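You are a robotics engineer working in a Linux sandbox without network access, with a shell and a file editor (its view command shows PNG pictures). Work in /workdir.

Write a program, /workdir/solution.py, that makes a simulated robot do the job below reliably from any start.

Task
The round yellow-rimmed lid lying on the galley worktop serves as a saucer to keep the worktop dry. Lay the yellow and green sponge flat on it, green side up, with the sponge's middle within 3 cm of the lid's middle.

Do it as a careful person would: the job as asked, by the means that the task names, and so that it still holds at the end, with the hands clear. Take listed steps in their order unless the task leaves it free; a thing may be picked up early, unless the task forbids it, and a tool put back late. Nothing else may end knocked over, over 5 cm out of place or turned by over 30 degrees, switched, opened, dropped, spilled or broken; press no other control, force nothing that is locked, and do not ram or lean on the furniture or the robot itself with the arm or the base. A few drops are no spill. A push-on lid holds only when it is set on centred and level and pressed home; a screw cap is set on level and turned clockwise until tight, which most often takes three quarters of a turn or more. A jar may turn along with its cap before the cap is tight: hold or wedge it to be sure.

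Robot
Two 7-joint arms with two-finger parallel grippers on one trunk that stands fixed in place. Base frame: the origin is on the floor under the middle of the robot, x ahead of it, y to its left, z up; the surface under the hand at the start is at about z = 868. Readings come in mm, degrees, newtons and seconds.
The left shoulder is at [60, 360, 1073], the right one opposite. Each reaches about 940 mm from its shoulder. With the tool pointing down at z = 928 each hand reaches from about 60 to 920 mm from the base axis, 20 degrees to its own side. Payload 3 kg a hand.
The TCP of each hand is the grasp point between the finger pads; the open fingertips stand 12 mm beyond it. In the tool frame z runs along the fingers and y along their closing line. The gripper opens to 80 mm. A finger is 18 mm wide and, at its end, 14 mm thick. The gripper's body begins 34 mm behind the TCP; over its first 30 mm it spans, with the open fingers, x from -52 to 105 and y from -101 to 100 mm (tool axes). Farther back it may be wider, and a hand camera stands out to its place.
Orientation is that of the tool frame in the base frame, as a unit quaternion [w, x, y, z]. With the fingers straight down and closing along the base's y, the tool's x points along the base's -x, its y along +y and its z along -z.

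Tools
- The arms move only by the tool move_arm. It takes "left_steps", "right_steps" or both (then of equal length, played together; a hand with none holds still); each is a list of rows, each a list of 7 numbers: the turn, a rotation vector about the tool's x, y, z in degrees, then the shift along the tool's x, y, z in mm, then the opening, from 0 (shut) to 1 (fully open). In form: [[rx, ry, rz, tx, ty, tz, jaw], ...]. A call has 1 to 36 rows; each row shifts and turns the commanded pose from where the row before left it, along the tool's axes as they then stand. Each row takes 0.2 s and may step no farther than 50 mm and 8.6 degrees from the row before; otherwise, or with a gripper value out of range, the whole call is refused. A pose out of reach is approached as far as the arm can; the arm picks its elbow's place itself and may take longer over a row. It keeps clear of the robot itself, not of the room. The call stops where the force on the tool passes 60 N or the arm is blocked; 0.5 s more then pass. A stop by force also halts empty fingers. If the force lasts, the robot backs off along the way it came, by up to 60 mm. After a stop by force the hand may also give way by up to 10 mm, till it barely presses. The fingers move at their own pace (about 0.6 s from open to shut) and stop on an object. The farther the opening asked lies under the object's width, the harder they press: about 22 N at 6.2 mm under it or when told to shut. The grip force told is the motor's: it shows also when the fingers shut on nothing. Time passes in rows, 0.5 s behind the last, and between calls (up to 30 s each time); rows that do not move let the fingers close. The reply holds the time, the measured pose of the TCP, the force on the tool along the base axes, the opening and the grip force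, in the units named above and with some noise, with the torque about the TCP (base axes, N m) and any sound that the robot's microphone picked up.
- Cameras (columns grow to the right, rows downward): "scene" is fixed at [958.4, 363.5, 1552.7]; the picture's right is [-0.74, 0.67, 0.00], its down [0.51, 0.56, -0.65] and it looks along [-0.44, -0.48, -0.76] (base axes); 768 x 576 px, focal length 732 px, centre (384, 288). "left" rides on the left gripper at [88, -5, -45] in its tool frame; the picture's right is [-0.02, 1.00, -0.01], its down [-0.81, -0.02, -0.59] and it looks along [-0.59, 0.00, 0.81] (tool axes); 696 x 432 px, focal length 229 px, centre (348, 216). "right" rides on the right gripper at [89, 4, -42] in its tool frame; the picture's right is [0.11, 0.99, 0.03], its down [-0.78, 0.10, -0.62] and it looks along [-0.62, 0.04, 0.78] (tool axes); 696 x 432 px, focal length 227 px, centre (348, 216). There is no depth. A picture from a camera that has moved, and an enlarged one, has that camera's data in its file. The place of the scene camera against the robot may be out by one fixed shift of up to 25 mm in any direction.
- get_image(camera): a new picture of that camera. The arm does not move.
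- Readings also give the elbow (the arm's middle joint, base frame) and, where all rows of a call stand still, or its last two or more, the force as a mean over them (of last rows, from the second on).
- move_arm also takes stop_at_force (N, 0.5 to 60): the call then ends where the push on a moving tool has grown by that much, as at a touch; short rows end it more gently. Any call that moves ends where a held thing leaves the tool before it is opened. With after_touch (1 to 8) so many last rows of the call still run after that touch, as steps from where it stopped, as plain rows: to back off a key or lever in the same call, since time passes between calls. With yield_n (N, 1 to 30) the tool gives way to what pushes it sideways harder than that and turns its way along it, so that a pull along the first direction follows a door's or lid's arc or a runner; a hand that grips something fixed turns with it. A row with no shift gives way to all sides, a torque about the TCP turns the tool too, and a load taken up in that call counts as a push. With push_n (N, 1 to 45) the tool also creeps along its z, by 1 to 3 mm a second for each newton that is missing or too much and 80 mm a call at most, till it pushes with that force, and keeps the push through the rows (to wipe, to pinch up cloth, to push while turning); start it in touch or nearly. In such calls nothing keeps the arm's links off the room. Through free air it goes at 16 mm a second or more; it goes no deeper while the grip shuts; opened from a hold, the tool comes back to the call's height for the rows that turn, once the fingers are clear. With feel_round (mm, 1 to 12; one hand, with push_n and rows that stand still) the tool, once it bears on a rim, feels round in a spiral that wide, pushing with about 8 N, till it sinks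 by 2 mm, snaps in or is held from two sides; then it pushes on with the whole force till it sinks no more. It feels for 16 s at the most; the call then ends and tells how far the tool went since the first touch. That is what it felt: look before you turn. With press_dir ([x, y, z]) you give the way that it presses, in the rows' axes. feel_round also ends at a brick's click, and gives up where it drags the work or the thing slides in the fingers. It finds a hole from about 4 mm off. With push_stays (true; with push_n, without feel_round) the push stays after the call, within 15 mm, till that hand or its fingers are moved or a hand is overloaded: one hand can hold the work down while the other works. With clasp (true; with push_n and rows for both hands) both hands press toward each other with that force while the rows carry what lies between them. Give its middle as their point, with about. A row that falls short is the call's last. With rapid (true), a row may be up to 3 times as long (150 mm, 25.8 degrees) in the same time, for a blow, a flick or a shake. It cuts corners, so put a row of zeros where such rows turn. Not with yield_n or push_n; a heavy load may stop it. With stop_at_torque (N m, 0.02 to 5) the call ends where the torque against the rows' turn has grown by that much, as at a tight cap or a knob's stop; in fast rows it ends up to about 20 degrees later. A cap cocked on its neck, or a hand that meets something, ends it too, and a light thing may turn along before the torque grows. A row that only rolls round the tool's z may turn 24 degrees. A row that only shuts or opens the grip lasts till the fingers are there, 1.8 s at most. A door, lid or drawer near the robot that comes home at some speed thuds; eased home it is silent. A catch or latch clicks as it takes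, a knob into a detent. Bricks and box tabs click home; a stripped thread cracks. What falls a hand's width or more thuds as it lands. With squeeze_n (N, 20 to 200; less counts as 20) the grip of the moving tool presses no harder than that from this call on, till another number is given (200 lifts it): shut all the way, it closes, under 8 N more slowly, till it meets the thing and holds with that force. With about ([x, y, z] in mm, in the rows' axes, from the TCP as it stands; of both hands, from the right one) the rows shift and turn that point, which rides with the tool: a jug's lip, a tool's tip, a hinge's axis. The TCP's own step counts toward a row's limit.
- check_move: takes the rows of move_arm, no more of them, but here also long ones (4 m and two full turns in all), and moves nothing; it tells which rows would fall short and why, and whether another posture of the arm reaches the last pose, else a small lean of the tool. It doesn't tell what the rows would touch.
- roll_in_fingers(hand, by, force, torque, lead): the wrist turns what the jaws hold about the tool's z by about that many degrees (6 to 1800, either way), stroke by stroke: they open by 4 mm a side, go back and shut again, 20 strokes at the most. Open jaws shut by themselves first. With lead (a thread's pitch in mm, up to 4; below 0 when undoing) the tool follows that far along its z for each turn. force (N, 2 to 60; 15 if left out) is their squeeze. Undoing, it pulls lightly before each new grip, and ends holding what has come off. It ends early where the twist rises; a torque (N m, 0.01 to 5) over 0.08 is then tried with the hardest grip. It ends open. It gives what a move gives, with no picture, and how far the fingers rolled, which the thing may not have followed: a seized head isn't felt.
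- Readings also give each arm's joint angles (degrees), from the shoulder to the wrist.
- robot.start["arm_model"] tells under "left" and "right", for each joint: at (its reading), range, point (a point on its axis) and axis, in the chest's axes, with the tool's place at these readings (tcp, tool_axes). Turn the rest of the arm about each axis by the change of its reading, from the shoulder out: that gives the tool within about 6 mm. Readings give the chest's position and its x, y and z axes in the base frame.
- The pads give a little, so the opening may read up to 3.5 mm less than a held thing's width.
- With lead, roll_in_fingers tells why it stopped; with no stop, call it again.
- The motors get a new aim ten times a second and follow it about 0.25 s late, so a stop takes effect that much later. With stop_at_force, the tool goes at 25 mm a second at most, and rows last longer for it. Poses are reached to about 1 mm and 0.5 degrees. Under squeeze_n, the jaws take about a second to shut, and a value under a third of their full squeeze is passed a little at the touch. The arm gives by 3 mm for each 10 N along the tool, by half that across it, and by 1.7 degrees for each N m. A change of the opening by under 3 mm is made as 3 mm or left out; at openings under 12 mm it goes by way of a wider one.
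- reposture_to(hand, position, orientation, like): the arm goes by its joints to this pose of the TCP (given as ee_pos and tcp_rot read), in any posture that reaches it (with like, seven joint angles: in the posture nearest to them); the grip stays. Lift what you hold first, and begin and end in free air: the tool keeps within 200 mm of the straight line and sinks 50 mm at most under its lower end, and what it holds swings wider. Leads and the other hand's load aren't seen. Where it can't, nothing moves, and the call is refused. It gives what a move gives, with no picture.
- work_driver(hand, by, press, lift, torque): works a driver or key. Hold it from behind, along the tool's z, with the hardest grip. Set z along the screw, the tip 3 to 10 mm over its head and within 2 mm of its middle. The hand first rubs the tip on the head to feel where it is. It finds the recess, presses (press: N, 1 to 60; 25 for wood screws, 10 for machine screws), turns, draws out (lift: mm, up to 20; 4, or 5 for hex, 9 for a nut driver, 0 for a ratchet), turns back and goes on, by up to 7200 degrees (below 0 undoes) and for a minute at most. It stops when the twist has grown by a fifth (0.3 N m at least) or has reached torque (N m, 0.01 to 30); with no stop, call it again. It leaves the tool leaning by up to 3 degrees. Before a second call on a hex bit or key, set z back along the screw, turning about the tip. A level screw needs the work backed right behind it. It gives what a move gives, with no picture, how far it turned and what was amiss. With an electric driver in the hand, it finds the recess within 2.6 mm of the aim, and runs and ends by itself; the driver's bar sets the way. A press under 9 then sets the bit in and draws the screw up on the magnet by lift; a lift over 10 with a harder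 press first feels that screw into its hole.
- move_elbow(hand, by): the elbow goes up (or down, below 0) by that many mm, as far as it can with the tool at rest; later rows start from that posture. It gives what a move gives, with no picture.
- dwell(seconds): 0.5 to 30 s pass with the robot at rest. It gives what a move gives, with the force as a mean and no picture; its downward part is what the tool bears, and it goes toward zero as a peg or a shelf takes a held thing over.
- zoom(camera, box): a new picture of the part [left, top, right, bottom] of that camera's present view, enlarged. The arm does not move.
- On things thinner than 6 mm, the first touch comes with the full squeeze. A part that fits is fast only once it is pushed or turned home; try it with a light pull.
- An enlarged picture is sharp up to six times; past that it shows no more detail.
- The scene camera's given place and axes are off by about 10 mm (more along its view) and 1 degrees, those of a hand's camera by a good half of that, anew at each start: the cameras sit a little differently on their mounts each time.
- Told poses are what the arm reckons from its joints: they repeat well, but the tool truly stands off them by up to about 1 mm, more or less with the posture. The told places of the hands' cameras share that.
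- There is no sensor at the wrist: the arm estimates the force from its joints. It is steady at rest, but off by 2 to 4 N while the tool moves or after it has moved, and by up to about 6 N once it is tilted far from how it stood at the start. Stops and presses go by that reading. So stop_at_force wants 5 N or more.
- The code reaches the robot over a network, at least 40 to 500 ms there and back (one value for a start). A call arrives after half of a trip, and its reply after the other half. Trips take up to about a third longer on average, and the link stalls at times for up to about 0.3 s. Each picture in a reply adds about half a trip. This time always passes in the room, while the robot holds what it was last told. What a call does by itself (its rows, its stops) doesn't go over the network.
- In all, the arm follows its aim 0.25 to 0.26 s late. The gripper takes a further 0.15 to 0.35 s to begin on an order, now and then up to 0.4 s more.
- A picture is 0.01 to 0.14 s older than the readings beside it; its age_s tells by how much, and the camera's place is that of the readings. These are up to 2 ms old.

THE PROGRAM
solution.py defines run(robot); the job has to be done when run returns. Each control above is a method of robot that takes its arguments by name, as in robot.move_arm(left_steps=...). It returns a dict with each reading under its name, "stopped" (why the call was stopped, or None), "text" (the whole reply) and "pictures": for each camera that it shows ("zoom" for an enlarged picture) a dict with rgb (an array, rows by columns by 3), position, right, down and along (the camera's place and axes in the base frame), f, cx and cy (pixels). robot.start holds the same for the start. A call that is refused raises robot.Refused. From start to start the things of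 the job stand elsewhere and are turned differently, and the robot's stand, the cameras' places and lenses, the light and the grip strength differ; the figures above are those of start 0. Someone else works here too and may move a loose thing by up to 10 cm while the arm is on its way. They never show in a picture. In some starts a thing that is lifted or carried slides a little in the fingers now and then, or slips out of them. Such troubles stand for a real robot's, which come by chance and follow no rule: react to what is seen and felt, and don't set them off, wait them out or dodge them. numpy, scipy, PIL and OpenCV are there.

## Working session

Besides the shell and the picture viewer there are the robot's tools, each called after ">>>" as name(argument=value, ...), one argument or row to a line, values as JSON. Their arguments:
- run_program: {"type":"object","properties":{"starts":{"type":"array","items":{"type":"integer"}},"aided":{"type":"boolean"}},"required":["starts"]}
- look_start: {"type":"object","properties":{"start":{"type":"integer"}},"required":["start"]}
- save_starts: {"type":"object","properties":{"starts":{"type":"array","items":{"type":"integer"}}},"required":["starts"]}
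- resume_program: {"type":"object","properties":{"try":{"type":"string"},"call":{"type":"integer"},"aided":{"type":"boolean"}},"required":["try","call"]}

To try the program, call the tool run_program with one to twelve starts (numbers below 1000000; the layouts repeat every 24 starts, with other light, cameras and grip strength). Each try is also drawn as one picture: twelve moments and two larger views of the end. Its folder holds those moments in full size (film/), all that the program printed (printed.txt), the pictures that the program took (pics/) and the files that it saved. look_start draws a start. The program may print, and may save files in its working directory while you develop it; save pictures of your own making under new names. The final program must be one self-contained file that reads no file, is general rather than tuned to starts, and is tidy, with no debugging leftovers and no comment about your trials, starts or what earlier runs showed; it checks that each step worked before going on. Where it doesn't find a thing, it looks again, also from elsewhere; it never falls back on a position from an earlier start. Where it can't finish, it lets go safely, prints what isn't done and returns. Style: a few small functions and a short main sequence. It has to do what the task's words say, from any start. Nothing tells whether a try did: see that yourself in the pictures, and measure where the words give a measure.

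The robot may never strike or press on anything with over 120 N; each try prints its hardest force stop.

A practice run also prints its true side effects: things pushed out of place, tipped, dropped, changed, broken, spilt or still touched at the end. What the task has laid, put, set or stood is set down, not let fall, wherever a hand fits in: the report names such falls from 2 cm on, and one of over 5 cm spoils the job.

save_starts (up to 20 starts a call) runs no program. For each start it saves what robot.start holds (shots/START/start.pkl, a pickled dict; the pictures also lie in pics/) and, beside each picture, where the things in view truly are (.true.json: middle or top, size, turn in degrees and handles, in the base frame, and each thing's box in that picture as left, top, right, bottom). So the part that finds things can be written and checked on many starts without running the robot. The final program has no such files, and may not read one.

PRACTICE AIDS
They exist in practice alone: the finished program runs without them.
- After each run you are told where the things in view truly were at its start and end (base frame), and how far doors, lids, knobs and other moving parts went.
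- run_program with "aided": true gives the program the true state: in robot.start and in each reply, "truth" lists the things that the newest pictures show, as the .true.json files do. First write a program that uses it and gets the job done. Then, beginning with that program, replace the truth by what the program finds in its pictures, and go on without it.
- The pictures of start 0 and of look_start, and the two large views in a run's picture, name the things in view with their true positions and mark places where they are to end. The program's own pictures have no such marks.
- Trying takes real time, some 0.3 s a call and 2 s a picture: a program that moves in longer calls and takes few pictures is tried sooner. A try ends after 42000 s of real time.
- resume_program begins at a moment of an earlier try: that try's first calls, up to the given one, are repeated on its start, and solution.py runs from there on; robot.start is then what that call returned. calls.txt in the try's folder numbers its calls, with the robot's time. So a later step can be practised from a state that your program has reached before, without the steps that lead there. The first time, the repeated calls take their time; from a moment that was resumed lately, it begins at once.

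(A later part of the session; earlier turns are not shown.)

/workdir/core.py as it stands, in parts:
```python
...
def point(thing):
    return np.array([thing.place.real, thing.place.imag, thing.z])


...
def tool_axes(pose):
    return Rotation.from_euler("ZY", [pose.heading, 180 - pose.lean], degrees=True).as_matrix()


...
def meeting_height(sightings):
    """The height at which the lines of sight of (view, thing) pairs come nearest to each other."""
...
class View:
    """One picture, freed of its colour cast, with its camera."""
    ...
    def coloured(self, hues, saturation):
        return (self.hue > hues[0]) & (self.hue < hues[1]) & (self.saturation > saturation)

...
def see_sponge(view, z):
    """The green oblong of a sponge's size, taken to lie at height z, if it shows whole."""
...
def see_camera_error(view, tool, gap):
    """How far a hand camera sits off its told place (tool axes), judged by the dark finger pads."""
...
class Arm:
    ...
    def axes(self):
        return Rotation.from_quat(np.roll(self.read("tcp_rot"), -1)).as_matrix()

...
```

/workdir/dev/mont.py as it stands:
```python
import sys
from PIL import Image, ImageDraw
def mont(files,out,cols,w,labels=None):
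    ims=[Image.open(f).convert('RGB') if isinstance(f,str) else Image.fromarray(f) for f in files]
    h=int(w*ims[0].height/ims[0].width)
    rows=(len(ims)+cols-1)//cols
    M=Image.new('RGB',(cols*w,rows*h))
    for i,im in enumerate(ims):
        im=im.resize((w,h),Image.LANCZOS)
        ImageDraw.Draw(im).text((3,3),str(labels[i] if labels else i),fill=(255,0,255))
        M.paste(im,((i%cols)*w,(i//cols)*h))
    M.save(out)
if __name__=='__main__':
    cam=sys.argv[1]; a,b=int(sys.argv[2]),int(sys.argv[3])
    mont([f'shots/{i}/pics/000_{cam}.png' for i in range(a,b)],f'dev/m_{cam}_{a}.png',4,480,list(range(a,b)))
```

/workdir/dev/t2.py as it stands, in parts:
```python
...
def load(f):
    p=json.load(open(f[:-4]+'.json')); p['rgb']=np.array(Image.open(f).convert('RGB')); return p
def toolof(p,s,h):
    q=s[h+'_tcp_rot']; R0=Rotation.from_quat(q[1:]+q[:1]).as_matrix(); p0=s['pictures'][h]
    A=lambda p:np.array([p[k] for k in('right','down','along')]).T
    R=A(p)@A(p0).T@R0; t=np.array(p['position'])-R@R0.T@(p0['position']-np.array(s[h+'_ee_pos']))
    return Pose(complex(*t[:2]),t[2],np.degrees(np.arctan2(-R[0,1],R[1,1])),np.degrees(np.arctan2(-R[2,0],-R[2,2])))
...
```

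>>> run_program(
  starts=[240014,240021,240009,240018,240022,480015,480020,480003,720013,720023,960001,960016],
  aided=true,
)

```text
start 240014: the program ran to its end; ended at 47 s after 35 calls; force stops 0; side effects: none; picture: runs/007_start240014/film.png
truly, at the start (base frame, mm): sponge middle [930.0, 81.0, 977.0]; lid middle [760.0, -67.0, 965.0], turned 88.0 degrees; mug middle [827.0, -375.0, 1011.0], turned 115.0 degrees; spray bottle middle [915.0, 364.0, 1110.0], turned -131.0 degrees; spray bottle trigger middle [942.0, 395.0, 1210.0], turned to -0.0 degrees (shut 0.0, open 20.0); water jug middle [942.0, -549.0, 1072.0], turned -81.0 degrees
truly, at the end (base frame, mm): sponge middle [764.0, -70.0, 987.0]; lid middle [760.0, -67.0, 965.0], turned 88.0 degrees
truly, parts that move: spray bottle trigger turns from 0 (shut) to 20 (open) degrees: -0 at the start, -0 to -0 on the way, -0 at the end; top galley unit drawer slides from 0 (shut) to 423 (open) mm: 0 at the start, 0 to 0 on the way, 0 at the end; second galley unit drawer slides from 0 (shut) to 423 (open) mm: 0 at the start, 0 to 0 on the way, 0 at the end
Done: the sponge lies green side up on the lid, 4 mm from its middle.

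start 240021: the program ran to its end; ended at 56 s after 33 calls; force stops 0; side effects: none; picture: runs/007_start240021/film.png
truly, at the start (base frame, mm): sponge middle [939.0, 144.0, 969.0]; lid middle [770.0, -135.0, 957.0], turned 91.0 degrees; spray bottle trigger middle [964.0, 345.0, 1200.0], turned to -0.0 degrees (shut 0.0, open 20.0)
truly, at the end (base frame, mm): sponge middle [770.0, -137.0, 979.0]; lid middle [770.0, -135.0, 957.0], turned 91.0 degrees
truly, parts that move: spray bottle trigger turns from 0 (shut) to 20 (open) degrees: -0 at the start, -0 to -0 on the way, -0 at the end; top galley unit drawer slides from 0 (shut) to 414 (open) mm: 0 at the start, 0 to 0 on the way, 0 at the end; second galley unit drawer slides from 0 (shut) to 414 (open) mm: 0 at the start, 0 to 0 on the way, 0 at the end
Done: the sponge lies green side up on the lid, 4 mm from its middle.

start 240009: the program ran to its end; ended at 41 s after 31 calls; force stops 0; side effects: none; picture: runs/007_start240009/film.png
truly, at the start (base frame, mm): sponge middle [600.0, 125.0, 874.0]; lid middle [741.0, 38.0, 863.0], turned 94.0 degrees; mug middle [625.0, -159.0, 904.0], turned 125.0 degrees; spray bottle middle [797.0, 522.0, 995.0], turned -77.0 degrees; water jug middle [770.0, -426.0, 958.0], turned -122.0 degrees; top galley unit drawer middle [716.0, 348.0, 746.0], slid to 0.0 (shut 0.0, open 373.0)
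truly, at the end (base frame, mm): sponge middle [735.0, 42.0, 883.0]; lid middle [741.0, 37.0, 863.0], turned 94.0 degrees; mug middle [625.0, -159.0, 904.0], turned 125.0 degrees; water jug middle [770.0, -426.0, 958.0], turned -122.0 degrees; spray bottle trigger middle [789.0, 559.0, 1087.0], turned to -0.0 degrees (shut 0.0, open 20.0)
truly, parts that move: top galley unit drawer slides from 0 (shut) to 373 (open) mm: 0 at the start, 0 to 0 on the way, 0 at the end; spray bottle trigger turns from 0 (shut) to 20 (open) degrees: -0 at the start, -0 to -0 on the way, -0 at the end; second galley unit drawer slides from 0 (shut) to 373 (open) mm: 0 at the start, 0 to 0 on the way, 0 at the end
Done: the sponge lies green side up on the lid, 9 mm from its middle.

start 240018: the program ran to its end; ended at 42 s after 30 calls; force stops 0; side effects: none; picture: runs/007_start240018/film.png
truly, at the start (base frame, mm): sponge middle [627.0, 323.0, 855.0]; lid middle [736.0, 15.0, 844.0], turned 95.0 degrees; mug middle [814.0, -248.0, 885.0], turned 157.0 degrees; spray bottle trigger middle [834.0, 439.0, 1049.0], turned to -0.0 degrees (shut 0.0, open 20.0); spray bottle middle [834.0, 405.0, 965.0], turned -90.0 degrees
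truly, at the end (base frame, mm): sponge middle [737.0, 14.0, 864.0]; lid middle [736.0, 15.0, 844.0], turned 95.0 degrees; spray bottle trigger middle [834.0, 439.0, 1049.0], turned to -0.0 degrees (shut 0.0, open 20.0); spray bottle middle [834.0, 405.0, 965.0], turned -90.0 degrees
truly, parts that move: spray bottle trigger turns from 0 (shut) to 20 (open) degrees: -0 at the start, -0 to -0 on the way, -0 at the end; top galley unit drawer slides from 0 (shut) to 372 (open) mm: 0 at the start, 0 to 0 on the way, 0 at the end; second galley unit drawer slides from 0 (shut) to 372 (open) mm: 0 at the start, 0 to 0 on the way, 0 at the end; third galley unit drawer slides from 0 (shut) to 372 (open) mm: 0 at the start, 0 to 0 on the way, 0 at the end
Done: the sponge lies green side up on the lid, 1 mm from its middle.

start 240022: the program ran to its end; ended at 52 s after 33 calls; force stops 0; side effects: none; picture: runs/007_start240022/film.png
truly, at the start (base frame, mm): sponge middle [808.0, 100.0, 976.0]; lid middle [741.0, -114.0, 964.0], turned 87.0 degrees; spray bottle trigger middle [863.0, 341.0, 1186.0], turned to -0.0 degrees (shut 0.0, open 20.0); mug middle [712.0, -274.0, 1010.0], turned 127.0 degrees; spray bottle middle [895.0, 323.0, 1095.0], turned -29.0 degrees; water jug middle [847.0, -476.0, 1071.0], turned -137.0 degrees
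truly, at the end (base frame, mm): sponge middle [746.0, -120.0, 986.0]; lid middle [741.0, -114.0, 964.0], turned 87.0 degrees; mug middle [712.0, -274.0, 1010.0], turned 127.0 degrees; spray bottle trigger middle [863.0, 341.0, 1186.0], turned to -0.0 degrees (shut 0.0, open 20.0)
truly, parts that move: spray bottle trigger turns from 0 (shut) to 20 (open) degrees: -0 at the start, -0 to -0 on the way, -0 at the end; top galley unit drawer slides from 0 (shut) to 425 (open) mm: 0 at the start, 0 to 0 on the way, 0 at the end; second galley unit drawer slides from 0 (shut) to 425 (open) mm: 0 at the start, 0 to 0 on the way, 0 at the end
Done: the sponge lies green side up on the lid, 4 mm from its middle.

start 480015: the program ran to its end; ended at 45 s after 30 calls; force stops 0; side effects: none; picture: runs/007_start480015/film.png
truly, at the start (base frame, mm): sponge middle [728.0, 208.0, 937.0]; lid middle [766.0, -132.0, 925.0], turned 89.0 degrees; mug middle [753.0, -423.0, 969.0], turned 111.0 degrees; spray bottle trigger middle [877.0, 311.0, 1150.0], turned to -0.0 degrees (shut 0.0, open 20.0)
truly, at the end (base frame, mm): sponge middle [760.0, -130.0, 947.0]; lid middle [766.0, -132.0, 925.0], turned 89.0 degrees; spray bottle trigger middle [877.0, 311.0, 1150.0], turned to -0.0 degrees (shut 0.0, open 20.0); mug middle [753.0, -423.0, 969.0], turned 111.0 degrees
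truly, parts that move: spray bottle trigger turns from 0 (shut) to 20 (open) degrees: -0 at the start, -0 to -0 on the way, -0 at the end; top galley unit drawer slides from 0 (shut) to 408 (open) mm: 0 at the start, 0 to 0 on the way, 0 at the end; second galley unit drawer slides from 0 (shut) to 408 (open) mm: 0 at the start, 0 to 0 on the way, 0 at the end; third galley unit drawer slides from 0 (shut) to 408 (open) mm: 0 at the start, 0 to 0 on the way, 0 at the end
Done: the sponge lies green side up on the lid, 7 mm from its middle.

start 480020: the program ran to its end; ended at 50 s after 30 calls; force stops 0; side effects: none; picture: runs/007_start480020/film.png
truly, at the start (base frame, mm): sponge middle [865.0, 363.0, 935.0]; lid middle [786.0, 80.0, 923.0], turned 97.0 degrees; spray bottle trigger middle [904.0, 541.0, 1165.0], turned to -0.0 degrees (shut 0.0, open 20.0); spray bottle middle [905.0, 501.0, 1066.0], turned -89.0 degrees
truly, at the end (base frame, mm): sponge middle [789.0, 81.0, 945.0]; lid middle [786.0, 80.0, 923.0], turned 97.0 degrees; mug middle [818.0, -265.0, 967.0], turned 82.0 degrees
truly, parts that move: spray bottle trigger turns from 0 (shut) to 20 (open) degrees: -0 at the start, -0 to -0 on the way, -0 at the end; top galley unit drawer slides from 0 (shut) to 405 (open) mm: 0 at the start, 0 to 0 on the way, 0 at the end; second galley unit drawer slides from 0 (shut) to 405 (open) mm: 0 at the start, 0 to 0 on the way, 0 at the end
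Done: the sponge lies green side up on the lid, 6 mm from its middle.

start 480003: the program ran to its end; ended at 44 s after 31 calls; force stops 0; side effects: none; picture: runs/007_start480003/film.png
truly, at the start (base frame, mm): sponge middle [562.0, 210.0, 857.0]; lid middle [713.0, 63.0, 846.0], turned 97.0 degrees; mug middle [675.0, -161.0, 886.0], turned 130.0 degrees; water jug middle [798.0, -285.0, 940.0], turned -66.0 degrees; spray bottle trigger middle [765.0, 563.0, 1039.0], turned to -0.0 degrees (shut 0.0, open 20.0); spray bottle middle [792.0, 544.0, 960.0], turned -35.0 degrees; top galley unit drawer middle [674.0, 370.0, 729.0], slid to 0.0 (shut 0.0, open 371.0)
truly, at the end (base frame, mm): sponge middle [710.0, 60.0, 866.0]; lid middle [713.0, 63.0, 846.0], turned 97.0 degrees; mug middle [675.0, -161.0, 886.0], turned 130.0 degrees; water jug middle [798.0, -285.0, 940.0], turned -66.0 degrees; spray bottle trigger middle [765.0, 563.0, 1039.0], turned to -0.0 degrees (shut 0.0, open 20.0)
truly, parts that move: spray bottle trigger turns from 0 (shut) to 20 (open) degrees: -0 at the start, -0 to -0 on the way, -0 at the end; top galley unit drawer slides from 0 (shut) to 371 (open) mm: 0 at the start, 0 to 0 on the way, 0 at the end; second galley unit drawer slides from 0 (shut) to 371 (open) mm: 0 at the start, 0 to 0 on the way, 0 at the end; third galley unit drawer slides from 0 (shut) to 371 (open) mm: 0 at the start, 0 to 0 on the way, 0 at the end
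Done: the sponge lies green side up on the lid, 1 mm from its middle.

start 720013: the program ran to its end; ended at 40 s after 30 calls; force stops 0; side effects: none; picture: runs/007_start720013/film.png
truly, at the start (base frame, mm): sponge middle [569.0, 323.0, 869.0]; lid middle [726.0, 45.0, 858.0], turned 94.0 degrees; mug middle [686.0, -152.0, 899.0], turned -180.0 degrees; water jug middle [857.0, -281.0, 954.0], turned -124.0 degrees; spray bottle trigger middle [806.0, 516.0, 1067.0], turned to -0.0 degrees (shut 0.0, open 20.0); top galley unit drawer middle [704.0, 359.0, 739.0], slid to 0.0 (shut 0.0, open 378.0); spray bottle middle [840.0, 510.0, 982.0], turned -9.0 degrees
truly, at the end (base frame, mm): sponge middle [724.0, 44.0, 879.0]; lid middle [726.0, 44.0, 858.0], turned 94.0 degrees; mug middle [686.0, -152.0, 899.0], turned -180.0 degrees; spray bottle trigger middle [806.0, 516.0, 1067.0], turned to -0.0 degrees (shut 0.0, open 20.0)
truly, parts that move: spray bottle trigger turns from 0 (shut) to 20 (open) degrees: -0 at the start, -0 to -0 on the way, -0 at the end; top galley unit drawer slides from 0 (shut) to 378 (open) mm: 0 at the start, 0 to 0 on the way, 0 at the end; second galley unit drawer slides from 0 (shut) to 378 (open) mm: 0 at the start, 0 to 0 on the way, 0 at the end; third galley unit drawer slides from 0 (shut) to 378 (open) mm: 0 at the start, 0 to 0 on the way, 0 at the end
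Done: the sponge lies green side up on the lid, 1 mm from its middle.

start 720023: the program ran to its end; ended at 210 s after 190 calls; force stops 0; side effects: none; picture: runs/007_start720023/film.png
truly, at the start (base frame, mm): sponge middle [643.0, 83.0, 973.0]; lid middle [772.0, -103.0, 961.0], turned 89.0 degrees; mug middle [715.0, -408.0, 1006.0], turned 176.0 degrees; spray bottle middle [904.0, 393.0, 1107.0], turned -86.0 degrees; top galley unit drawer middle [779.0, 245.0, 829.0], slid to 0.0 (shut 0.0, open 417.0)
truly, at the end (base frame, mm): sponge middle [643.0, 83.0, 973.0]; lid middle [772.0, -103.0, 961.0], turned 89.0 degrees; mug middle [715.0, -408.0, 1006.0], turned 176.0 degrees
truly, parts that move: top galley unit drawer slides from 0 (shut) to 417 (open) mm: 0 at the start, 0 to 0 on the way, 0 at the end; second galley unit drawer slides from 0 (shut) to 417 (open) mm: 0 at the start, 0 to 0 on the way, 0 at the end
Setback: two views of the sponge disagree.
Setback: the sponge is not where it was.
Setback: two views of the sponge disagree.
Setback: two views of the sponge disagree.
Setback: two views of the sponge disagree.
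Setback: two views of the sponge disagree.
Setback: two views of the sponge disagree.
Setback: two views of the sponge disagree.
Not done: the sponge is not seen lying green side up on the middle of the lid.

start 960001: the program ran to its end; ended at 42 s after 30 calls; force stops 0; side effects: none; picture: runs/007_start960001/film.png
truly, at the start (base frame, mm): sponge middle [699.0, 214.0, 936.0]; lid middle [733.0, -95.0, 924.0], turned 88.0 degrees; mug middle [721.0, -395.0, 968.0], turned -175.0 degrees
truly, at the end (base frame, mm): sponge middle [732.0, -90.0, 945.0]; lid middle [733.0, -95.0, 924.0], turned 88.0 degrees; mug middle [721.0, -395.0, 968.0], turned -175.0 degrees
truly, parts that move: spray bottle trigger turns from 0 (shut) to 20 (open) degrees: -0 at the start, -0 to -0 on the way, -0 at the end; top galley unit drawer slides from 0 (shut) to 406 (open) mm: 0 at the start, 0 to 0 on the way, 0 at the end; second galley unit drawer slides from 0 (shut) to 406 (open) mm: 0 at the start, 0 to 0 on the way, 0 at the end; third galley unit drawer slides from 0 (shut) to 406 (open) mm: 0 at the start, 0 to 0 on the way, 0 at the end
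Done: the sponge lies green side up on the lid, 7 mm from its middle.

start 960016: the program ran to its end; ended at 46 s after 30 calls; force stops 0; side effects: none; picture: runs/007_start960016/film.png
truly, at the start (base frame, mm): sponge middle [822.0, 75.0, 857.0]; lid middle [796.0, -103.0, 847.0], turned 87.0 degrees; mug middle [656.0, -388.0, 887.0], turned 164.0 degrees; water jug middle [681.0, -543.0, 942.0], turned -153.0 degrees
truly, at the end (base frame, mm): sponge middle [802.0, -102.0, 866.0]; lid middle [796.0, -103.0, 847.0], turned 87.0 degrees; mug middle [656.0, -388.0, 887.0], turned 164.0 degrees; water jug middle [681.0, -543.0, 942.0], turned -153.0 degrees
truly, parts that move: spray bottle trigger turns from 0 (shut) to 20 (open) degrees: -0 at the start, -0 to -0 on the way, -0 at the end; top galley unit drawer slides from 0 (shut) to 374 (open) mm: 0 at the start, 0 to 0 on the way, 0 at the end; second galley unit drawer slides from 0 (shut) to 374 (open) mm: 0 at the start, 0 to 0 on the way, 0 at the end; third galley unit drawer slides from 0 (shut) to 374 (open) mm: 0 at the start, 0 to 0 on the way, 0 at the end
Done: the sponge lies green side up on the lid, 7 mm from its middle.
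```

```bash
cd /workdir && cut -c1-260 runs/007_start720023/log.txt | grep -v '^mv' | head -50; cat dev/pics.py; ls runs/007_start720023/pics | head -40
```

```text
see_camera_error None
see_camera_error None
see_camera_error [-5.5  1.4 -0.5]
see_camera_error None
see_camera_error None
see_camera_error None
see_camera_error None
see_camera_error [-4.8  1.6 -1.2]
see_camera_error None
see_known_lid Lid(767.3-96.8j,961.9,61.3)true [772.0, -103.0, 961.0] 
see_known_lid Lid(773.7-100.0j,961.9,61.3)true [772.0, -103.0, 961.0] 
survey 957.0 Lid(770.5-98.4j,961.9,61.3) true [772.0, -103.0, 961.0]  Sponge(643.7+92.3j,985.8,24.0,97.2,67.9) true [643.0, 83.0, 973.0] 989.0
plan_carry Plan(right,24.0,0.0,0.0,0.0,None)
see_camera_error None
see_camera_error None
SETBACK measure_sponge two views of the sponge disagree
see_camera_error None
see_camera_error None
see_camera_error None
see_camera_error None
see_camera_error [-5.   1.2 -0.8]
see_camera_error None
see_known_lid Lid(766.9-96.6j,961.9,61.3)true [772.0, -103.0, 961.0] 
see_known_lid Lid(773.5-101.6j,961.9,61.3)true [772.0, -103.0, 961.0] 
survey 957.0 Lid(770.2-99.1j,961.9,61.3) true [772.0, -103.0, 961.0]  Sponge(643.6+92.0j,985.8,24.1,97.0,67.9) true [643.0, 83.0, 973.0] 989.0
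plan_carry Plan(right,24.1,0.0,0.0,0.0,None)
see_camera_error None
see_camera_error None
SETBACK measure_sponge the sponge is not where it was
see_camera_error None
see_camera_error None
see_camera_error None
see_camera_error None
see_camera_error [-5.   1.4 -0.8]
see_camera_error None
see_known_lid Lid(767.1-96.7j,961.9,61.3)true [772.0, -103.0, 961.0] 
see_known_lid Lid(774.0-100.1j,961.9,61.3)true [772.0, -103.0, 961.0] 
survey 957.0 Lid(770.6-98.4j,961.9,61.3) true [772.0, -103.0, 961.0]  Sponge(643.7+91.4j,985.8,23.5,97.1,67.7) true [643.0, 83.0, 973.0] 989.0
plan_carry Plan(right,23.5,0.0,0.0,0.0,None)
see_camera_error None
see_camera_error None
SETBACK measure_sponge two views of the sponge disagree
see_camera_error None
see_camera_error None
see_camera_error None
see_camera_error None
see_camera_error [-5.4  1.6 -1.1]
see_camera_error None
see_known_lid Lid(766.9-96.7j,961.9,61.3)true [772.0, -103.0, 961.0] 
see_known_lid Lid(773.2-99.7j,961.9,61.3)true [772.0, -103.0, 961.0] 
import sys,glob; sys.path.insert(0,'/workdir/dev')
from mont import mont
f=[]
for a in sys.argv[1:]:
    d,cam,lo,hi=a.split(':'); f+=sorted(glob.glob(f'/workdir/runs/{d}/pics/*{cam}.png'))[int(lo):int(hi)]
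mont(f,'/workdir/dev/t.png',4,420,[x.split('/')[-3][4:]+' '+x.split('/')[-1] for x in f])
000_left.json
000_left.png
000_right.json
000_right.png
000_scene.json
000_scene.png
002_left.json
002_left.png
004_right.json
004_right.png
007_right.json
007_right.png
009_right.json
009_right.png
012_right.json
012_right.png
015_left.json
015_left.png
016_right.json
016_right.png
022_right.json
022_right.png
024_right.json
024_right.png
030_right.json
030_right.png
033_right.json
033_right.png
035_right.json
035_right.png
037_right.json
037_right.png
041_left.json
041_left.png
042_right.json
042_right.png
048_right.json
048_right.png
050_right.json
050_right.png
```

```bash
cd /workdir && for d in runs/007_*; do echo $d; grep -E '^(survey|measure_sponge|plan_carry)' $d/log.txt | head -3 | cut -c1-230; done
```

```text
runs/007_start240009
survey 863.9 Lid(736.3+41.5j,868.5,57.5) true [741.0, 38.0, 863.0]  Sponge(597.2+128.6j,890.9,127.6,88.8,60.4) true [600.0, 125.0, 874.0] 889.0
plan_carry Plan(left,-52.4,0.0,0.0,0.0,None)
measure_sponge Sponge(600.3+124.6j,884.3,128.4,92.3,61.7)true [600.0, 125.0, 874.0] 889.0
runs/007_start240014
survey 953.2 Lid(765.7-68.2j,958.5,66.5) true [760.0, -67.0, 965.0]  Sponge(936.8+79.8j,984.5,136.5,103.2,66.7) true [930.0, 81.0, 977.0] 994.0
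plan_carry Plan(left,-223.5,-47.0,-28.0,10.0,None)
measure_sponge Sponge(930.5+80.5j,987.4,136.4,103.1,70.5)true [930.0, 81.0, 977.0] 994.0
runs/007_start240018
survey 841.3 Lid(736.6+12.0j,845.8,57.2) true [736.0, 15.0, 844.0]  Sponge(629.9+319.5j,868.1,90.2,90.2,61.6) true [627.0, 323.0, 855.0] 870.0
plan_carry Plan(left,-89.8,0.0,0.0,0.0,None)
measure_sponge Sponge(626.8+320.1j,864.3,89.6,92.1,61.3)true [627.0, 323.0, 855.0] 870.0
runs/007_start240021
survey 952.2 Lid(769.9-137.2j,957.1,61.4) true [770.0, -135.0, 957.0]  Sponge(941.5+142.0j,981.0,27.9,93.4,63.3) true [939.0, 144.0, 969.0] 985.0
plan_carry Plan(left,-152.1,-47.0,-28.0,0.0,None)
measure_sponge Sponge(940.5+145.0j,981.3,27.4,99.4,68.6)true [939.0, 144.0, 969.0] 985.0
runs/007_start240022
survey 959.2 Lid(738.3-112.1j,964.6,67.7) true [741.0, -114.0, 964.0]  Sponge(805.2+97.9j,991.0,136.2,102.6,67.4) true [808.0, 100.0, 976.0] 993.0
plan_carry Plan(left,-43.8,16.0,8.0,0.0,None)
measure_sponge Sponge(808.4+99.1j,989.7,137.0,108.7,69.3)true [808.0, 100.0, 976.0] 993.0
runs/007_start480003
survey 844.2 Lid(710.4+62.2j,848.7,55.9) true [713.0, 63.0, 846.0]  Sponge(563.1+209.9j,870.5,77.8,88.0,60.5) true [562.0, 210.0, 857.0] 872.0
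plan_carry Plan(left,77.8,0.0,0.0,0.0,None)
measure_sponge Sponge(562.4+211.0j,867.1,77.6,90.6,61.2)true [562.0, 210.0, 857.0] 872.0
runs/007_start480015
survey 925.3 Lid(761.2-130.7j,930.3,63.3) true [766.0, -132.0, 925.0]  Sponge(725.2+208.4j,955.0,64.1,95.6,65.7) true [728.0, 208.0, 937.0] 953.0
plan_carry Plan(left,64.1,19.0,20.0,0.0,None)
measure_sponge Sponge(730.3+208.8j,948.0,63.9,103.9,67.3)true [728.0, 208.0, 937.0] 953.0
runs/007_start480020
survey 919.0 Lid(788.6+79.6j,924.0,62.7) true [786.0, 80.0, 923.0]  Sponge(868.7+362.5j,948.5,59.1,95.2,64.7) true [865.0, 363.0, 935.0] 951.0
plan_carry Plan(left,59.1,19.0,20.0,0.0,None)
measure_sponge Sponge(864.3+361.9j,947.6,59.8,104.0,65.3)true [865.0, 363.0, 935.0] 951.0
runs/007_start720013
survey 853.4 Lid(724.1+43.7j,858.1,58.4) true [726.0, 45.0, 858.0]  Sponge(571.1+321.7j,880.9,61.1,91.3,62.6) true [569.0, 323.0, 869.0] 884.0
plan_carry Plan(left,61.1,0.0,0.0,0.0,None)
measure_sponge Sponge(569.7+321.7j,880.7,61.0,92.4,62.3)true [569.0, 323.0, 869.0] 884.0
runs/007_start720023
survey 957.0 Lid(770.5-98.4j,961.9,61.3) true [772.0, -103.0, 961.0]  Sponge(643.7+92.3j,985.8,24.0,97.2,67.9) true [643.0, 83.0, 973.0] 989.0
plan_carry Plan(right,24.0,0.0,0.0,0.0,None)
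survey 957.0 Lid(770.2-99.1j,961.9,61.3) true [772.0, -103.0, 961.0]  Sponge(643.6+92.0j,985.8,24.1,97.0,67.9) true [643.0, 83.0, 973.0] 989.0
runs/007_start960001
survey 916.4 Lid(732.9-90.4j,921.4,62.3) true [733.0, -95.0, 924.0]  Sponge(699.8+218.9j,945.7,39.4,97.4,67.5) true [699.0, 214.0, 936.0] 952.0
plan_carry Plan(left,39.4,10.0,0.0,0.0,None)
measure_sponge Sponge(699.7+214.2j,947.0,39.5,102.6,67.1)true [699.0, 214.0, 936.0] 952.0
runs/007_start960016
survey 842.3 Lid(801.5-101.3j,847.0,59.6) true [796.0, -103.0, 847.0]  Sponge(830.0+77.8j,870.3,136.4,90.2,58.5) true [822.0, 75.0, 857.0] 872.0
plan_carry Plan(left,-43.6,19.0,20.0,0.0,None)
measure_sponge Sponge(823.1+75.9j,867.6,137.1,95.9,60.8)true [822.0, 75.0, 857.0] 872.0
```

```bash
cd /workdir && python dev/pics.py 007_start720023:right:0:10 007_start720023:left:0:2
```

```text
(no output)
```

View /workdir/dev/t.png

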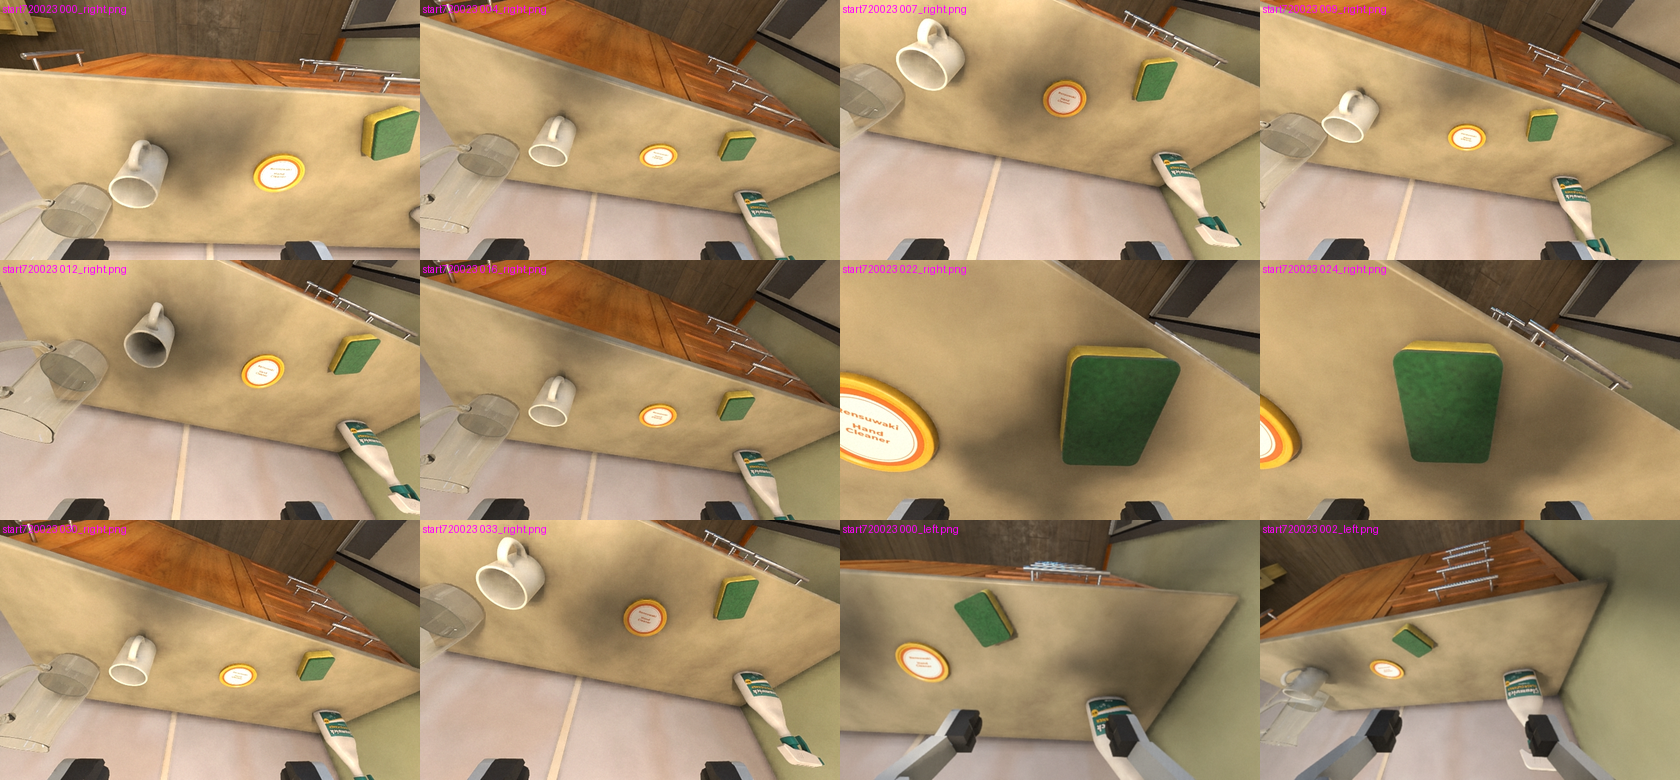

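```bash
cd /workdir && cat dev/t2.py; cat runs/007_start720023/pics/022_right.json; echo; cat runs/007_start720023/pics/024_right.json; echo; grep -n '^mv' runs/007_start720023/log.txt | head -14 | cut -c1-150; head -30 runs/007_start720023/calls.txt | cut -c1-200
```

```text
import sys,glob,json,pickle,os; sys.path[:0]=['/workdir','/workdir/dev']
import numpy as np, core
from core import *
from PIL import Image
from mont import mont
def load(f):
    p=json.load(open(f[:-4]+'.json')); p['rgb']=np.array(Image.open(f).convert('RGB')); return p
def toolof(p,s,h):
    q=s[h+'_tcp_rot']; R0=Rotation.from_quat(q[1:]+q[:1]).as_matrix(); p0=s['pictures'][h]
    A=lambda p:np.array([p[k] for k in('right','down','along')]).T
    R=A(p)@A(p0).T@R0; t=np.array(p['position'])-R@R0.T@(p0['position']-np.array(s[h+'_ee_pos']))
    return Pose(complex(*t[:2]),t[2],np.degrees(np.arctan2(-R[0,1],R[1,1])),np.degrees(np.arctan2(-R[2,0],-R[2,2])))
if __name__=='__main__':
  bad=[];lab=[];n=0
  for i in sorted(map(int,os.listdir('shots'))):
    s=pickle.load(open(f'shots/{i}/start.pkl','rb'))
    for h in('left','right'):
        P=[s['pictures'][h]]+[load(f) for f in sorted(glob.glob(f'runs/005_start{i}/pics/*{h}.png'))[1:]]
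        E=[]
        for k,p in enumerate(P):
            v=View(p)
            if v.coloured((95,178),.17)[250:,250:450].mean()>.2 or v.coloured((30,70),.3)[250:,250:450].mean()>.3: continue
            e=see_camera_error(v,toolof(p,s,h),80); n+=1
            if e is None: bad.append(p['rgb'][216:,100:600]); lab.append(f'{i} {h} {k}')
            else: E.append(e)
        if len(E)>1 and np.ptp(E,axis=0).max()>2: print(i,h,np.round(E,1).tolist())
  print(n,lab)
  if bad: mont(bad,'dev/t.png',3,500,lab)
{"position": [581.3, -0.1, 1097.3], "right": [-0.449, 0.8935, -0.0034], "down": [0.7724, 0.39, 0.5013], "along": [0.4493, 0.2225, -0.8652], "f": 266.6, "cx": 348.0, "cy": 216.0, "age_s": 0.115}
{"position": [557.7, 55.2, 1097.7], "right": [-0.4544, 0.8908, -0.0026], "down": [0.7694, 0.3939, 0.5028], "along": [0.4489, 0.2265, -0.8644], "f": 266.6, "cx": 348.0, "cy": 216.0, "age_s": 0.127}
3:mv 1.9 l [470, 300, 1274] gap 79.9 0.1 Fz 0.0 j [10, -35, -2, 126, 1, 73, -7] el [-49, 382, 1380]  
5:mv 4.1 r [471, -300, 1275] gap 79.9 0.2 Fz 0.1 j [6, -34, 1, 126, 2, 74, -8] el [-48, -371, 1381]  
7:mv 6.7 r [618, -201, 1345] gap 79.9 0.1 Fz 0.7 j [8, -2, 7, 85, 0, 82, 1] el [127, -339, 1392]  
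9:mv 9.2 r [481, -190, 1314] gap 79.9 0.1 Fz 0.0 j [11, -26, 9, 114, 3, 77, 4] el [-9, -360, 1392]  
11:mv 11.8 r [620, -319, 1334] gap 79.9 0.0 Fz -0.1 j [5, -6, -2, 91, 3, 80, -12] el [108, -358, 1396]  
13:mv 12.7 l [470, 300, 1275] gap 79.9 0.0 Fz 1.0 j [10, -34, -2, 126, 0, 74, -6] el [-47, 381, 1381]  
14:mv 14.3 r [470, -300, 1275] gap 79.9 0.0 Fz -0.8 j [6, -34, 1, 126, 3, 74, -8] el [-50, -370, 1380]  
21:mv 16.1 r [469, -300, 1278] gap 79.9 0.1 Fz -1.1 j [8, -25, 0, 114, 0, 91, -16] el [3, -367, 1394]  
22:mv 18.9 r [619, 5, 1275] gap 79.9 0.0 Fz -1.8 j [25, 30, 16, 46, -8, 105, 12] el [258, -244, 1305]  
23:mv 21.0 r [667, 36, 1056] gap 79.9 0.0 Fz -2.2 j [23, 35, 14, 72, -9, 75, 14] el [278, -245, 1287]  
25:mv 22.0 r [643, 92, 1056] gap 79.9 0.0 Fz -1.8 j [28, 38, 15, 66, -10, 77, 18] el [278, -220, 1272]  
28:mv 23.3 r [644, 93, 1131] gap 79.9 0.0 Fz -0.3 j [30, 40, 15, 52, -10, 89, 17] el [280, -210, 1262]  
29:mv 24.9 r [589, 50, 1278] gap 79.9 0.0 Fz -1.4 j [30, 31, 15, 44, -8, 106, 16] el [251, -226, 1301]  
30:mv 27.7 r [468, -299, 1279] gap 79.9 0.1 Fz -1.9 j [9, -25, 0, 113, 0, 92, -15] el [4, -370, 1395]  
1 1.9 s move_arm
2 1.9 s get_image
3 4.1 s move_arm
4 4.2 s get_image
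5 6.7 s move_arm
6 6.8 s get_image
7 9.2 s move_arm
8 9.2 s get_image
9 11.8 s move_arm
10 11.9 s get_image
11 12.7 s move_arm
12 14.3 s move_arm
13 14.3 s get_image
14 14.5 s get_image
15 15.0 s check_move
16 16.1 s move_arm
17 18.9 s move_arm
18 21.0 s move_arm
19 21.0 s get_image
20 22.0 s move_arm
21 22.1 s get_image
22 23.3 s move_arm
23 24.9 s move_arm
24 27.7 s move_arm
25 28.8 s move_arm
26 28.9 s get_image
27 31.0 s move_arm
28 31.1 s get_image
29 32.7 s move_arm
30 32.8 s get_image
```

```bash
cd /workdir && cat > dev/t5.py <<'E'
import sys; sys.path[:0]=['/workdir','/workdir/dev']
from t2 import *
d='runs/007_start720023/pics/'
fs=sorted(glob.glob(d+'*right.png'))
close=[f for f in fs if load(f)['position'][2]<1150]
for a,b in zip(close[::2],close[1::2]):
    V=[View(load(a)),View(load(b))]
    S=[(v,see_sponge(v,985.8)) for v in V]
    print(a[-13:],[s and (np.round(s.place,1),round(s.heading),round(s.length),round(s.width)) for _,s in S])
    if all(s for _,s in S):
        z=meeting_height(S); print('  z',z,[see_sponge(v,z) for v in V])
ims=[]
for f in close[:4]:
    v=View(load(f)); m=v.coloured((95,178),.17); im=np.clip(v.rgb,0,255).astype(np.uint8); ims+=[im.copy()]; im[m]=(255,0,255); ims.append(im)
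mont(ims,'dev/t.png',4,420,['']*8)
E
python dev/t5.py
```

```text
022_right.png [(np.complex128(645.1+93.4j), 25, 123, 82), (np.complex128(651.4+81.9j), 24, 124, 82)]
  z 1005.6519425062687 [Sponge(place=(633.724365234375+76.7253189086914j), z=np.float64(1005.6519425062687), heading=24.687482833862305, length=101.30628967285156, width=67.58061981201172), Sponge(place=(634.7610473632812+77.18391418457031j), z=np.float64(1005.6519425062687), heading=24.390708923339844, length=102.10787200927734, width=67.71401977539062)]
048_right.png [(np.complex128(644.4+93.7j), 25, 123, 82), None]
075_right.png [(np.complex128(644.9+93.3j), 25, 123, 82), (np.complex128(650.6+82.3j), 24, 124, 82)]
  z 1005.0874302810938 [Sponge(place=(634.05078125+77.5436019897461j), z=np.float64(1005.0874302810938), heading=24.714839935302734, length=101.90088653564453, width=68.1231689453125), Sponge(place=(634.2922973632812+77.66141510009766j), z=np.float64(1005.0874302810938), heading=24.288482666015625, length=102.08033752441406, width=67.66416931152344)]
100_right.png [(np.complex128(644.9+93.4j), 25, 124, 82), (np.complex128(650.9+83.1j), 24, 124, 83)]
  z 1004.213862387974 [Sponge(place=(634.4694213867188+78.38409423828125j), z=np.float64(1004.213862387974), heading=24.82610511779785, length=103.28762817382812, width=68.85851287841797), Sponge(place=(635.2120971679688+78.7465591430664j), z=np.float64(1004.213862387974), heading=24.119182586669922, length=103.63872528076172, width=68.77119445800781)]
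126_right.png [(np.complex128(644.9+93.3j), 25, 123, 82), (np.complex128(649.7+83.8j), 24, 124, 82)]
  z 1002.5943821122618 [Sponge(place=(635.400390625+79.50582885742188j), z=np.float64(1002.5943821122618), heading=24.756423950195312, length=104.65135192871094, width=69.85113525390625), Sponge(place=(635.787841796875+79.6860580444336j), z=np.float64(1002.5943821122618), heading=24.374128341674805, length=104.92427825927734, width=69.60192108154297)]
151_right.png [(np.complex128(645.4+94.4j), 25, 125, 83), (np.complex128(650.5+82.6j), 24, 124, 82)]
  z 1004.9352965668925 [Sponge(place=(634.5814819335938+78.07138061523438j), z=np.float64(1004.9352965668925), heading=24.966936111450195, length=103.15514373779297, width=68.68267822265625), Sponge(place=(634.6409912109375+78.09684753417969j), z=np.float64(1004.9352965668925), heading=24.319761276245117, length=102.4776840209961, width=68.041015625)]
176_right.png [(np.complex128(645.6+94.4j), 25, 124, 83), (np.complex128(650+82.8j), 24, 124, 82)]
  z 1004.5825880168572 [Sponge(place=(635.0695190429688+78.32137298583984j), z=np.float64(1004.5825880168572), heading=24.686542510986328, length=103.37802124023438, width=69.07765197753906), Sponge(place=(634.4710693359375+78.05552673339844j), z=np.float64(1004.5825880168572), heading=24.480545043945312, length=102.7569351196289, width=68.13693237304688)]
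201_right.png [(np.complex128(644.7+92.2j), 25, 122, 82), (np.complex128(650.5+82.9j), 24, 124, 83)]
  z 1002.6296780201238 [Sponge(place=(635.0576171875+78.44340515136719j), z=np.float64(1002.6296780201238), heading=24.800973892211914, length=103.94168090820312, width=69.20769500732422), Sponge(place=(636.4435424804688+79.06205749511719j), z=np.float64(1002.6296780201238), heading=24.38055992126465, length=105.46286010742188, width=69.98004150390625)]
```

View /workdir/dev/t.png

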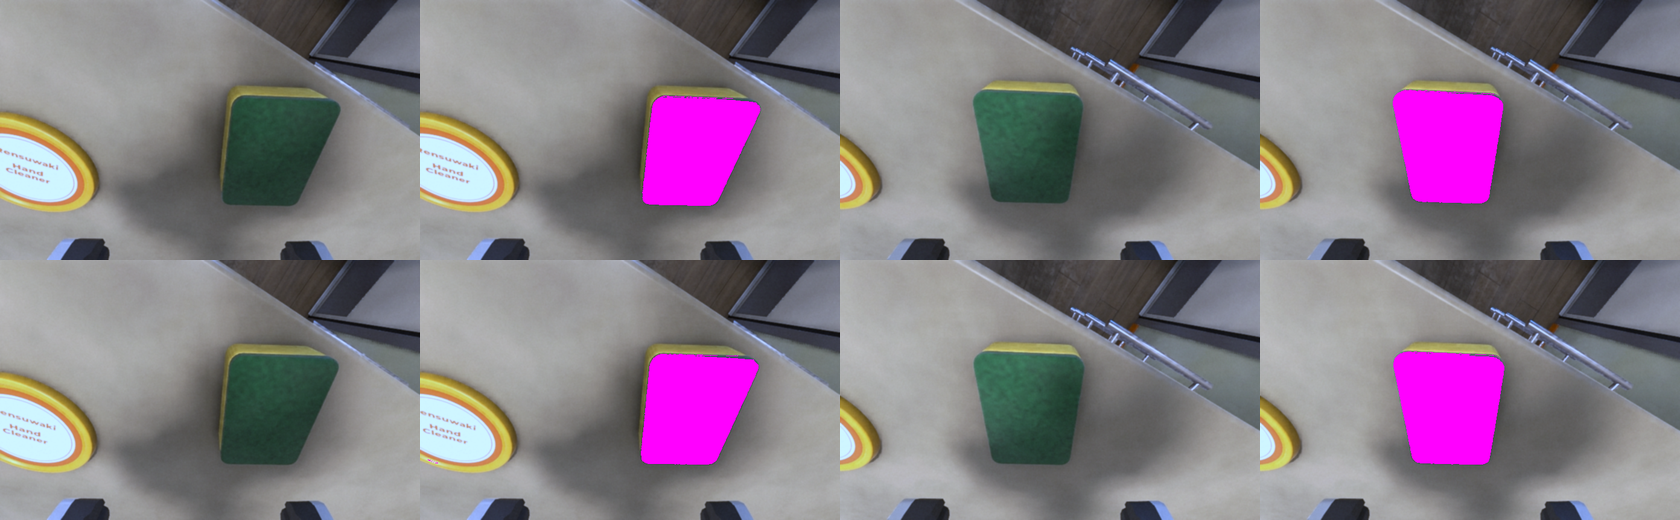

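```bash
cd /workdir && cat > dev/t6.py <<'E'
import sys; sys.path[:0]=['/workdir','/workdir/dev']
from t2 import *
E=[]
for i in sorted(map(int,os.listdir('shots'))):
    s=pickle.load(open(f'shots/{i}/start.pkl','rb'))
    for h in('left','right'):
        p=s['pictures'][h]; v=View(p); t=toolof(p,s,h); e=see_camera_error(v,t,80)
        A=v.axes@tool_axes(t)
        told=(v.eye-point(t))@tool_axes(t)
        tip=A@(np.array([9,0,12])-told); row=tip[1]/tip[2]*v.f+216
        print(i,h,'f',v.f,'told',told.round(0),'tiprow',round(row),None if e is None else (A@e).round(1))
        if e is not None: E.append(A@e)
print(np.mean(E,0),np.std(E,0),np.min(E,0),np.max(E,0))
E
python dev/t6.py | tail -84
```

```text
0 left f 229.3 told [ 88.  -6. -44.] tiprow 293 [0.2 1.3 2.3]
0 right f 226.8 told [ 90.   5. -42.] tiprow 288 [0.8 3.7 3.5]
1 left f 242.7 told [ 87.   4. -44.] tiprow 327 [ 0.7 -6.6  5.8]
1 right f 246.7 told [ 84.   5. -42.] tiprow 297 [ 0.4 -0.8 -0.8]
2 left f 225.5 told [ 88.  -3. -42.] tiprow 293 [-3.1  0.5  0.1]
2 right f 261.8 told [ 92.   6. -45.] tiprow 315 [ 1.7 -0.3  2.7]
3 left f 229.9 told [ 92.  -3. -41.] tiprow 306 [ 1.2  0.  10.7]
3 right f 245.1 told [ 89.  -0. -41.] tiprow 317 [1.2 3.4 3.6]
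4 left f 215.7 told [ 89.  -1. -41.] tiprow 314 [-0.3  1.9 -3.4]
4 right f 234.9 told [ 86.   2. -41.] tiprow 304 [-0.8  2.6  4.1]
5 left f 232.4 told [ 90.   0. -39.] tiprow 322 [ -2.7  12.2 -11.9]
5 right f 243.8 told [ 89.   4. -46.] tiprow 287 [-2.9  0.4  1. ]
6 left f 263.7 told [ 84.   2. -41.] tiprow 307 [ 4.5  4.1 -4.8]
6 right f 215.0 told [ 85.  -2. -43.] tiprow 288 [-7.6  3.5  6.6]
7 left f 216.1 told [ 91.  -4. -46.] tiprow 318 [-1.7 -5.6 -5.6]
7 right f 237.1 told [ 94.   1. -43.] tiprow 313 [-0.3 -1.2 10.7]
8 left f 248.0 told [ 90.  -4. -45.] tiprow 310 [ 2.4  4.3 -6. ]
8 right f 229.6 told [ 89.  -3. -43.] tiprow 291 [-2.5  0.4 16.8]
9 left f 241.3 told [ 95.   3. -46.] tiprow 335 None
9 right f 226.2 told [ 92.  -5. -43.] tiprow 325 [-4.4  9.   7.7]
10 left f 227.5 told [ 89.  -1. -42.] tiprow 319 [-2.2  0.3  2.2]
10 right f 215.8 told [ 87.  -4. -47.] tiprow 282 [-0.7  3.1 -9.5]
11 left f 214.6 told [ 85.   5. -40.] tiprow 300 [ 5.6  2.5 -1.2]
11 right f 252.3 told [ 83.   0. -42.] tiprow 284 [ 0.6 -2.9 10.6]
12 left f 236.8 told [ 93.  -6. -44.] tiprow 314 [ 0.  -3.5 -3. ]
12 right f 249.7 told [ 84.   3. -43.] tiprow 293 [ 0.3 -3.2 -4.9]
13 left f 229.7 told [ 89.   3. -42.] tiprow 289 [ 2.  -2.  -9.5]
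13 right f 227.4 told [ 88.   4. -45.] tiprow 297 [-8.5 -1.3  2.7]
14 left f 211.9 told [ 92.   4. -44.] tiprow 288 [-0.4 -5.3 -6.4]
14 right f 260.7 told [ 89.   3. -44.] tiprow 293 [1.8 2.1 5.6]
15 left f 212.1 told [ 84.  -0. -41.] tiprow 300 [ 4.  -1.3 -5.2]
15 right f 251.2 told [ 88.   4. -44.] tiprow 307 [ -4.2  -0.4 -13.5]
16 left f 242.4 told [ 89.  -2. -46.] tiprow 304 None
16 right f 232.7 told [ 91.  -5. -42.] tiprow 332 [-2.   2.4  0.5]
17 left f 255.0 told [ 83.  -3. -42.] tiprow 291 None
17 right f 260.5 told [ 91.  -5. -46.] tiprow 310 [-1.4  1.9  3.2]
18 left f 225.4 told [ 88.  -6. -46.] tiprow 277 [ 3.8 -2.  -2.5]
18 right f 223.6 told [ 85.   4. -42.] tiprow 309 [-3.3  6.7  1.3]
19 left f 252.9 told [ 91.  -0. -44.] tiprow 327 None
19 right f 224.9 told [ 87.   2. -43.] tiprow 307 [ 1.4  0.1 -4.5]
20 left f 248.6 told [ 89.  -3. -41.] tiprow 311 [-1.2 -4.1  0.9]
20 right f 218.6 told [ 91.  -0. -42.] tiprow 294 [-1.  -4.8  6.4]
21 left f 251.1 told [ 86.   1. -41.] tiprow 336 [ 2.5 -3.2 13. ]
21 right f 215.1 told [ 91.   3. -46.] tiprow 312 [1.2 1.8 6.9]
22 left f 235.0 told [ 86.   3. -41.] tiprow 317 [-0.9 -4.1 10.2]
22 right f 214.3 told [ 91.   2. -45.] tiprow 312 [-2.2 -0.1 11.1]
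23 left f 217.1 told [ 85.  -2. -44.] tiprow 300 [-5.7 -1.3 17.2]
23 right f 236.5 told [ 86.  -5. -42.] tiprow 308 [-3.8 -0.6  1.3]
24 left f 247.0 told [ 86.  -1. -40.] tiprow 310 [-7.8 -1.  -2.9]
24 right f 214.3 told [ 80.  -2. -37.] tiprow 277 [ -2.4  -3.3 -15.2]
25 left f 238.3 told [ 87.  -7. -41.] tiprow 331 None
25 right f 245.2 told [ 83.  -6. -41.] tiprow 289 [-3.3 -5.4 11.3]
26 left f 225.1 told [ 93.   4. -43.] tiprow 324 None
26 right f 248.9 told [ 90.  -4. -41.] tiprow 325 [-2.2 -8.   7.7]
27 left f 252.6 told [ 91.   1. -41.] tiprow 332 [-3.9  0.2 -9.2]
27 right f 211.4 told [ 91.   3. -40.] tiprow 295 [-7.5  8.5 -8.7]
28 left f 227.6 told [ 92.   5. -41.] tiprow 297 [3.4 5.9 5.2]
28 right f 230.4 told [ 97.   0. -47.] tiprow 321 [ 2.6  0.6 -1. ]
29 left f 265.3 told [ 93.   5. -46.] tiprow 303 [ 2.3 -0.7 -2.4]
29 right f 212.7 told [ 89.   4. -43.] tiprow 296 [-1.8 -1.8 -2.2]
30 left f 235.9 told [ 89.  -1. -42.] tiprow 314 [ 2.4  3.4 -5.1]
30 right f 238.4 told [ 88.  -1. -41.] tiprow 298 [-0.2  4.7  6.6]
31 left f 229.0 told [ 89.   4. -41.] tiprow 303 None
31 right f 256.1 told [ 88.   4. -41.] tiprow 344 [ 5.6 -1.5  8.3]
32 left f 250.4 told [ 90.   1. -44.] tiprow 290 [-5.1  0.4  5.6]
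32 right f 237.4 told [ 91.   4. -44.] tiprow 304 [-2.8 -4.1  4. ]
33 left f 240.9 told [ 94.  -4. -44.] tiprow 337 [-0.1  0.3 -7.2]
33 right f 266.3 told [ 85.   2. -41.] tiprow 301 [-0.4 -0.2 -6.9]
34 left f 213.0 told [ 86.   1. -40.] tiprow 282 [ 4.4  4.2 -4.8]
34 right f 255.9 told [ 91.  -5. -47.] tiprow 326 [ 5.5 -1.1  1. ]
35 left f 242.5 told [ 94.  -5. -45.] tiprow 319 [-0.1 -0.5 -1.3]
35 right f 248.6 told [ 96.   5. -47.] tiprow 332 [-8.6  1.6  3.1]
36 left f 254.2 told [ 87.  -3. -41.] tiprow 307 None
36 right f 256.5 told [ 91.   0. -46.] tiprow 290 [0.4 1.1 7.6]
37 left f 212.5 told [ 91.  -7. -44.] tiprow 306 [ 0.4  2.6 -3.5]
37 right f 214.6 told [ 87.  -6. -47.] tiprow 289 [-2.6 -2.2  7.7]
38 left f 247.6 told [ 92.  -6. -42.] tiprow 315 [ 6.6 -1.9  2.5]
38 right f 215.2 told [ 89.  -2. -47.] tiprow 275 [-1.9 -3.8 -3.3]
39 left f 250.6 told [ 90.  -7. -46.] tiprow 332 [0.8 3.3 0.4]
39 right f 220.6 told [ 87.  -5. -43.] tiprow 281 [-1.7 -4.4 -0.2]
[-0.63011566  0.1450565   1.0141639 ] [3.32512831 3.65226591 6.87934021] [ -8.63398879  -7.99212617 -15.24188764] [ 6.64663035 12.20769221 17.20520703]
```

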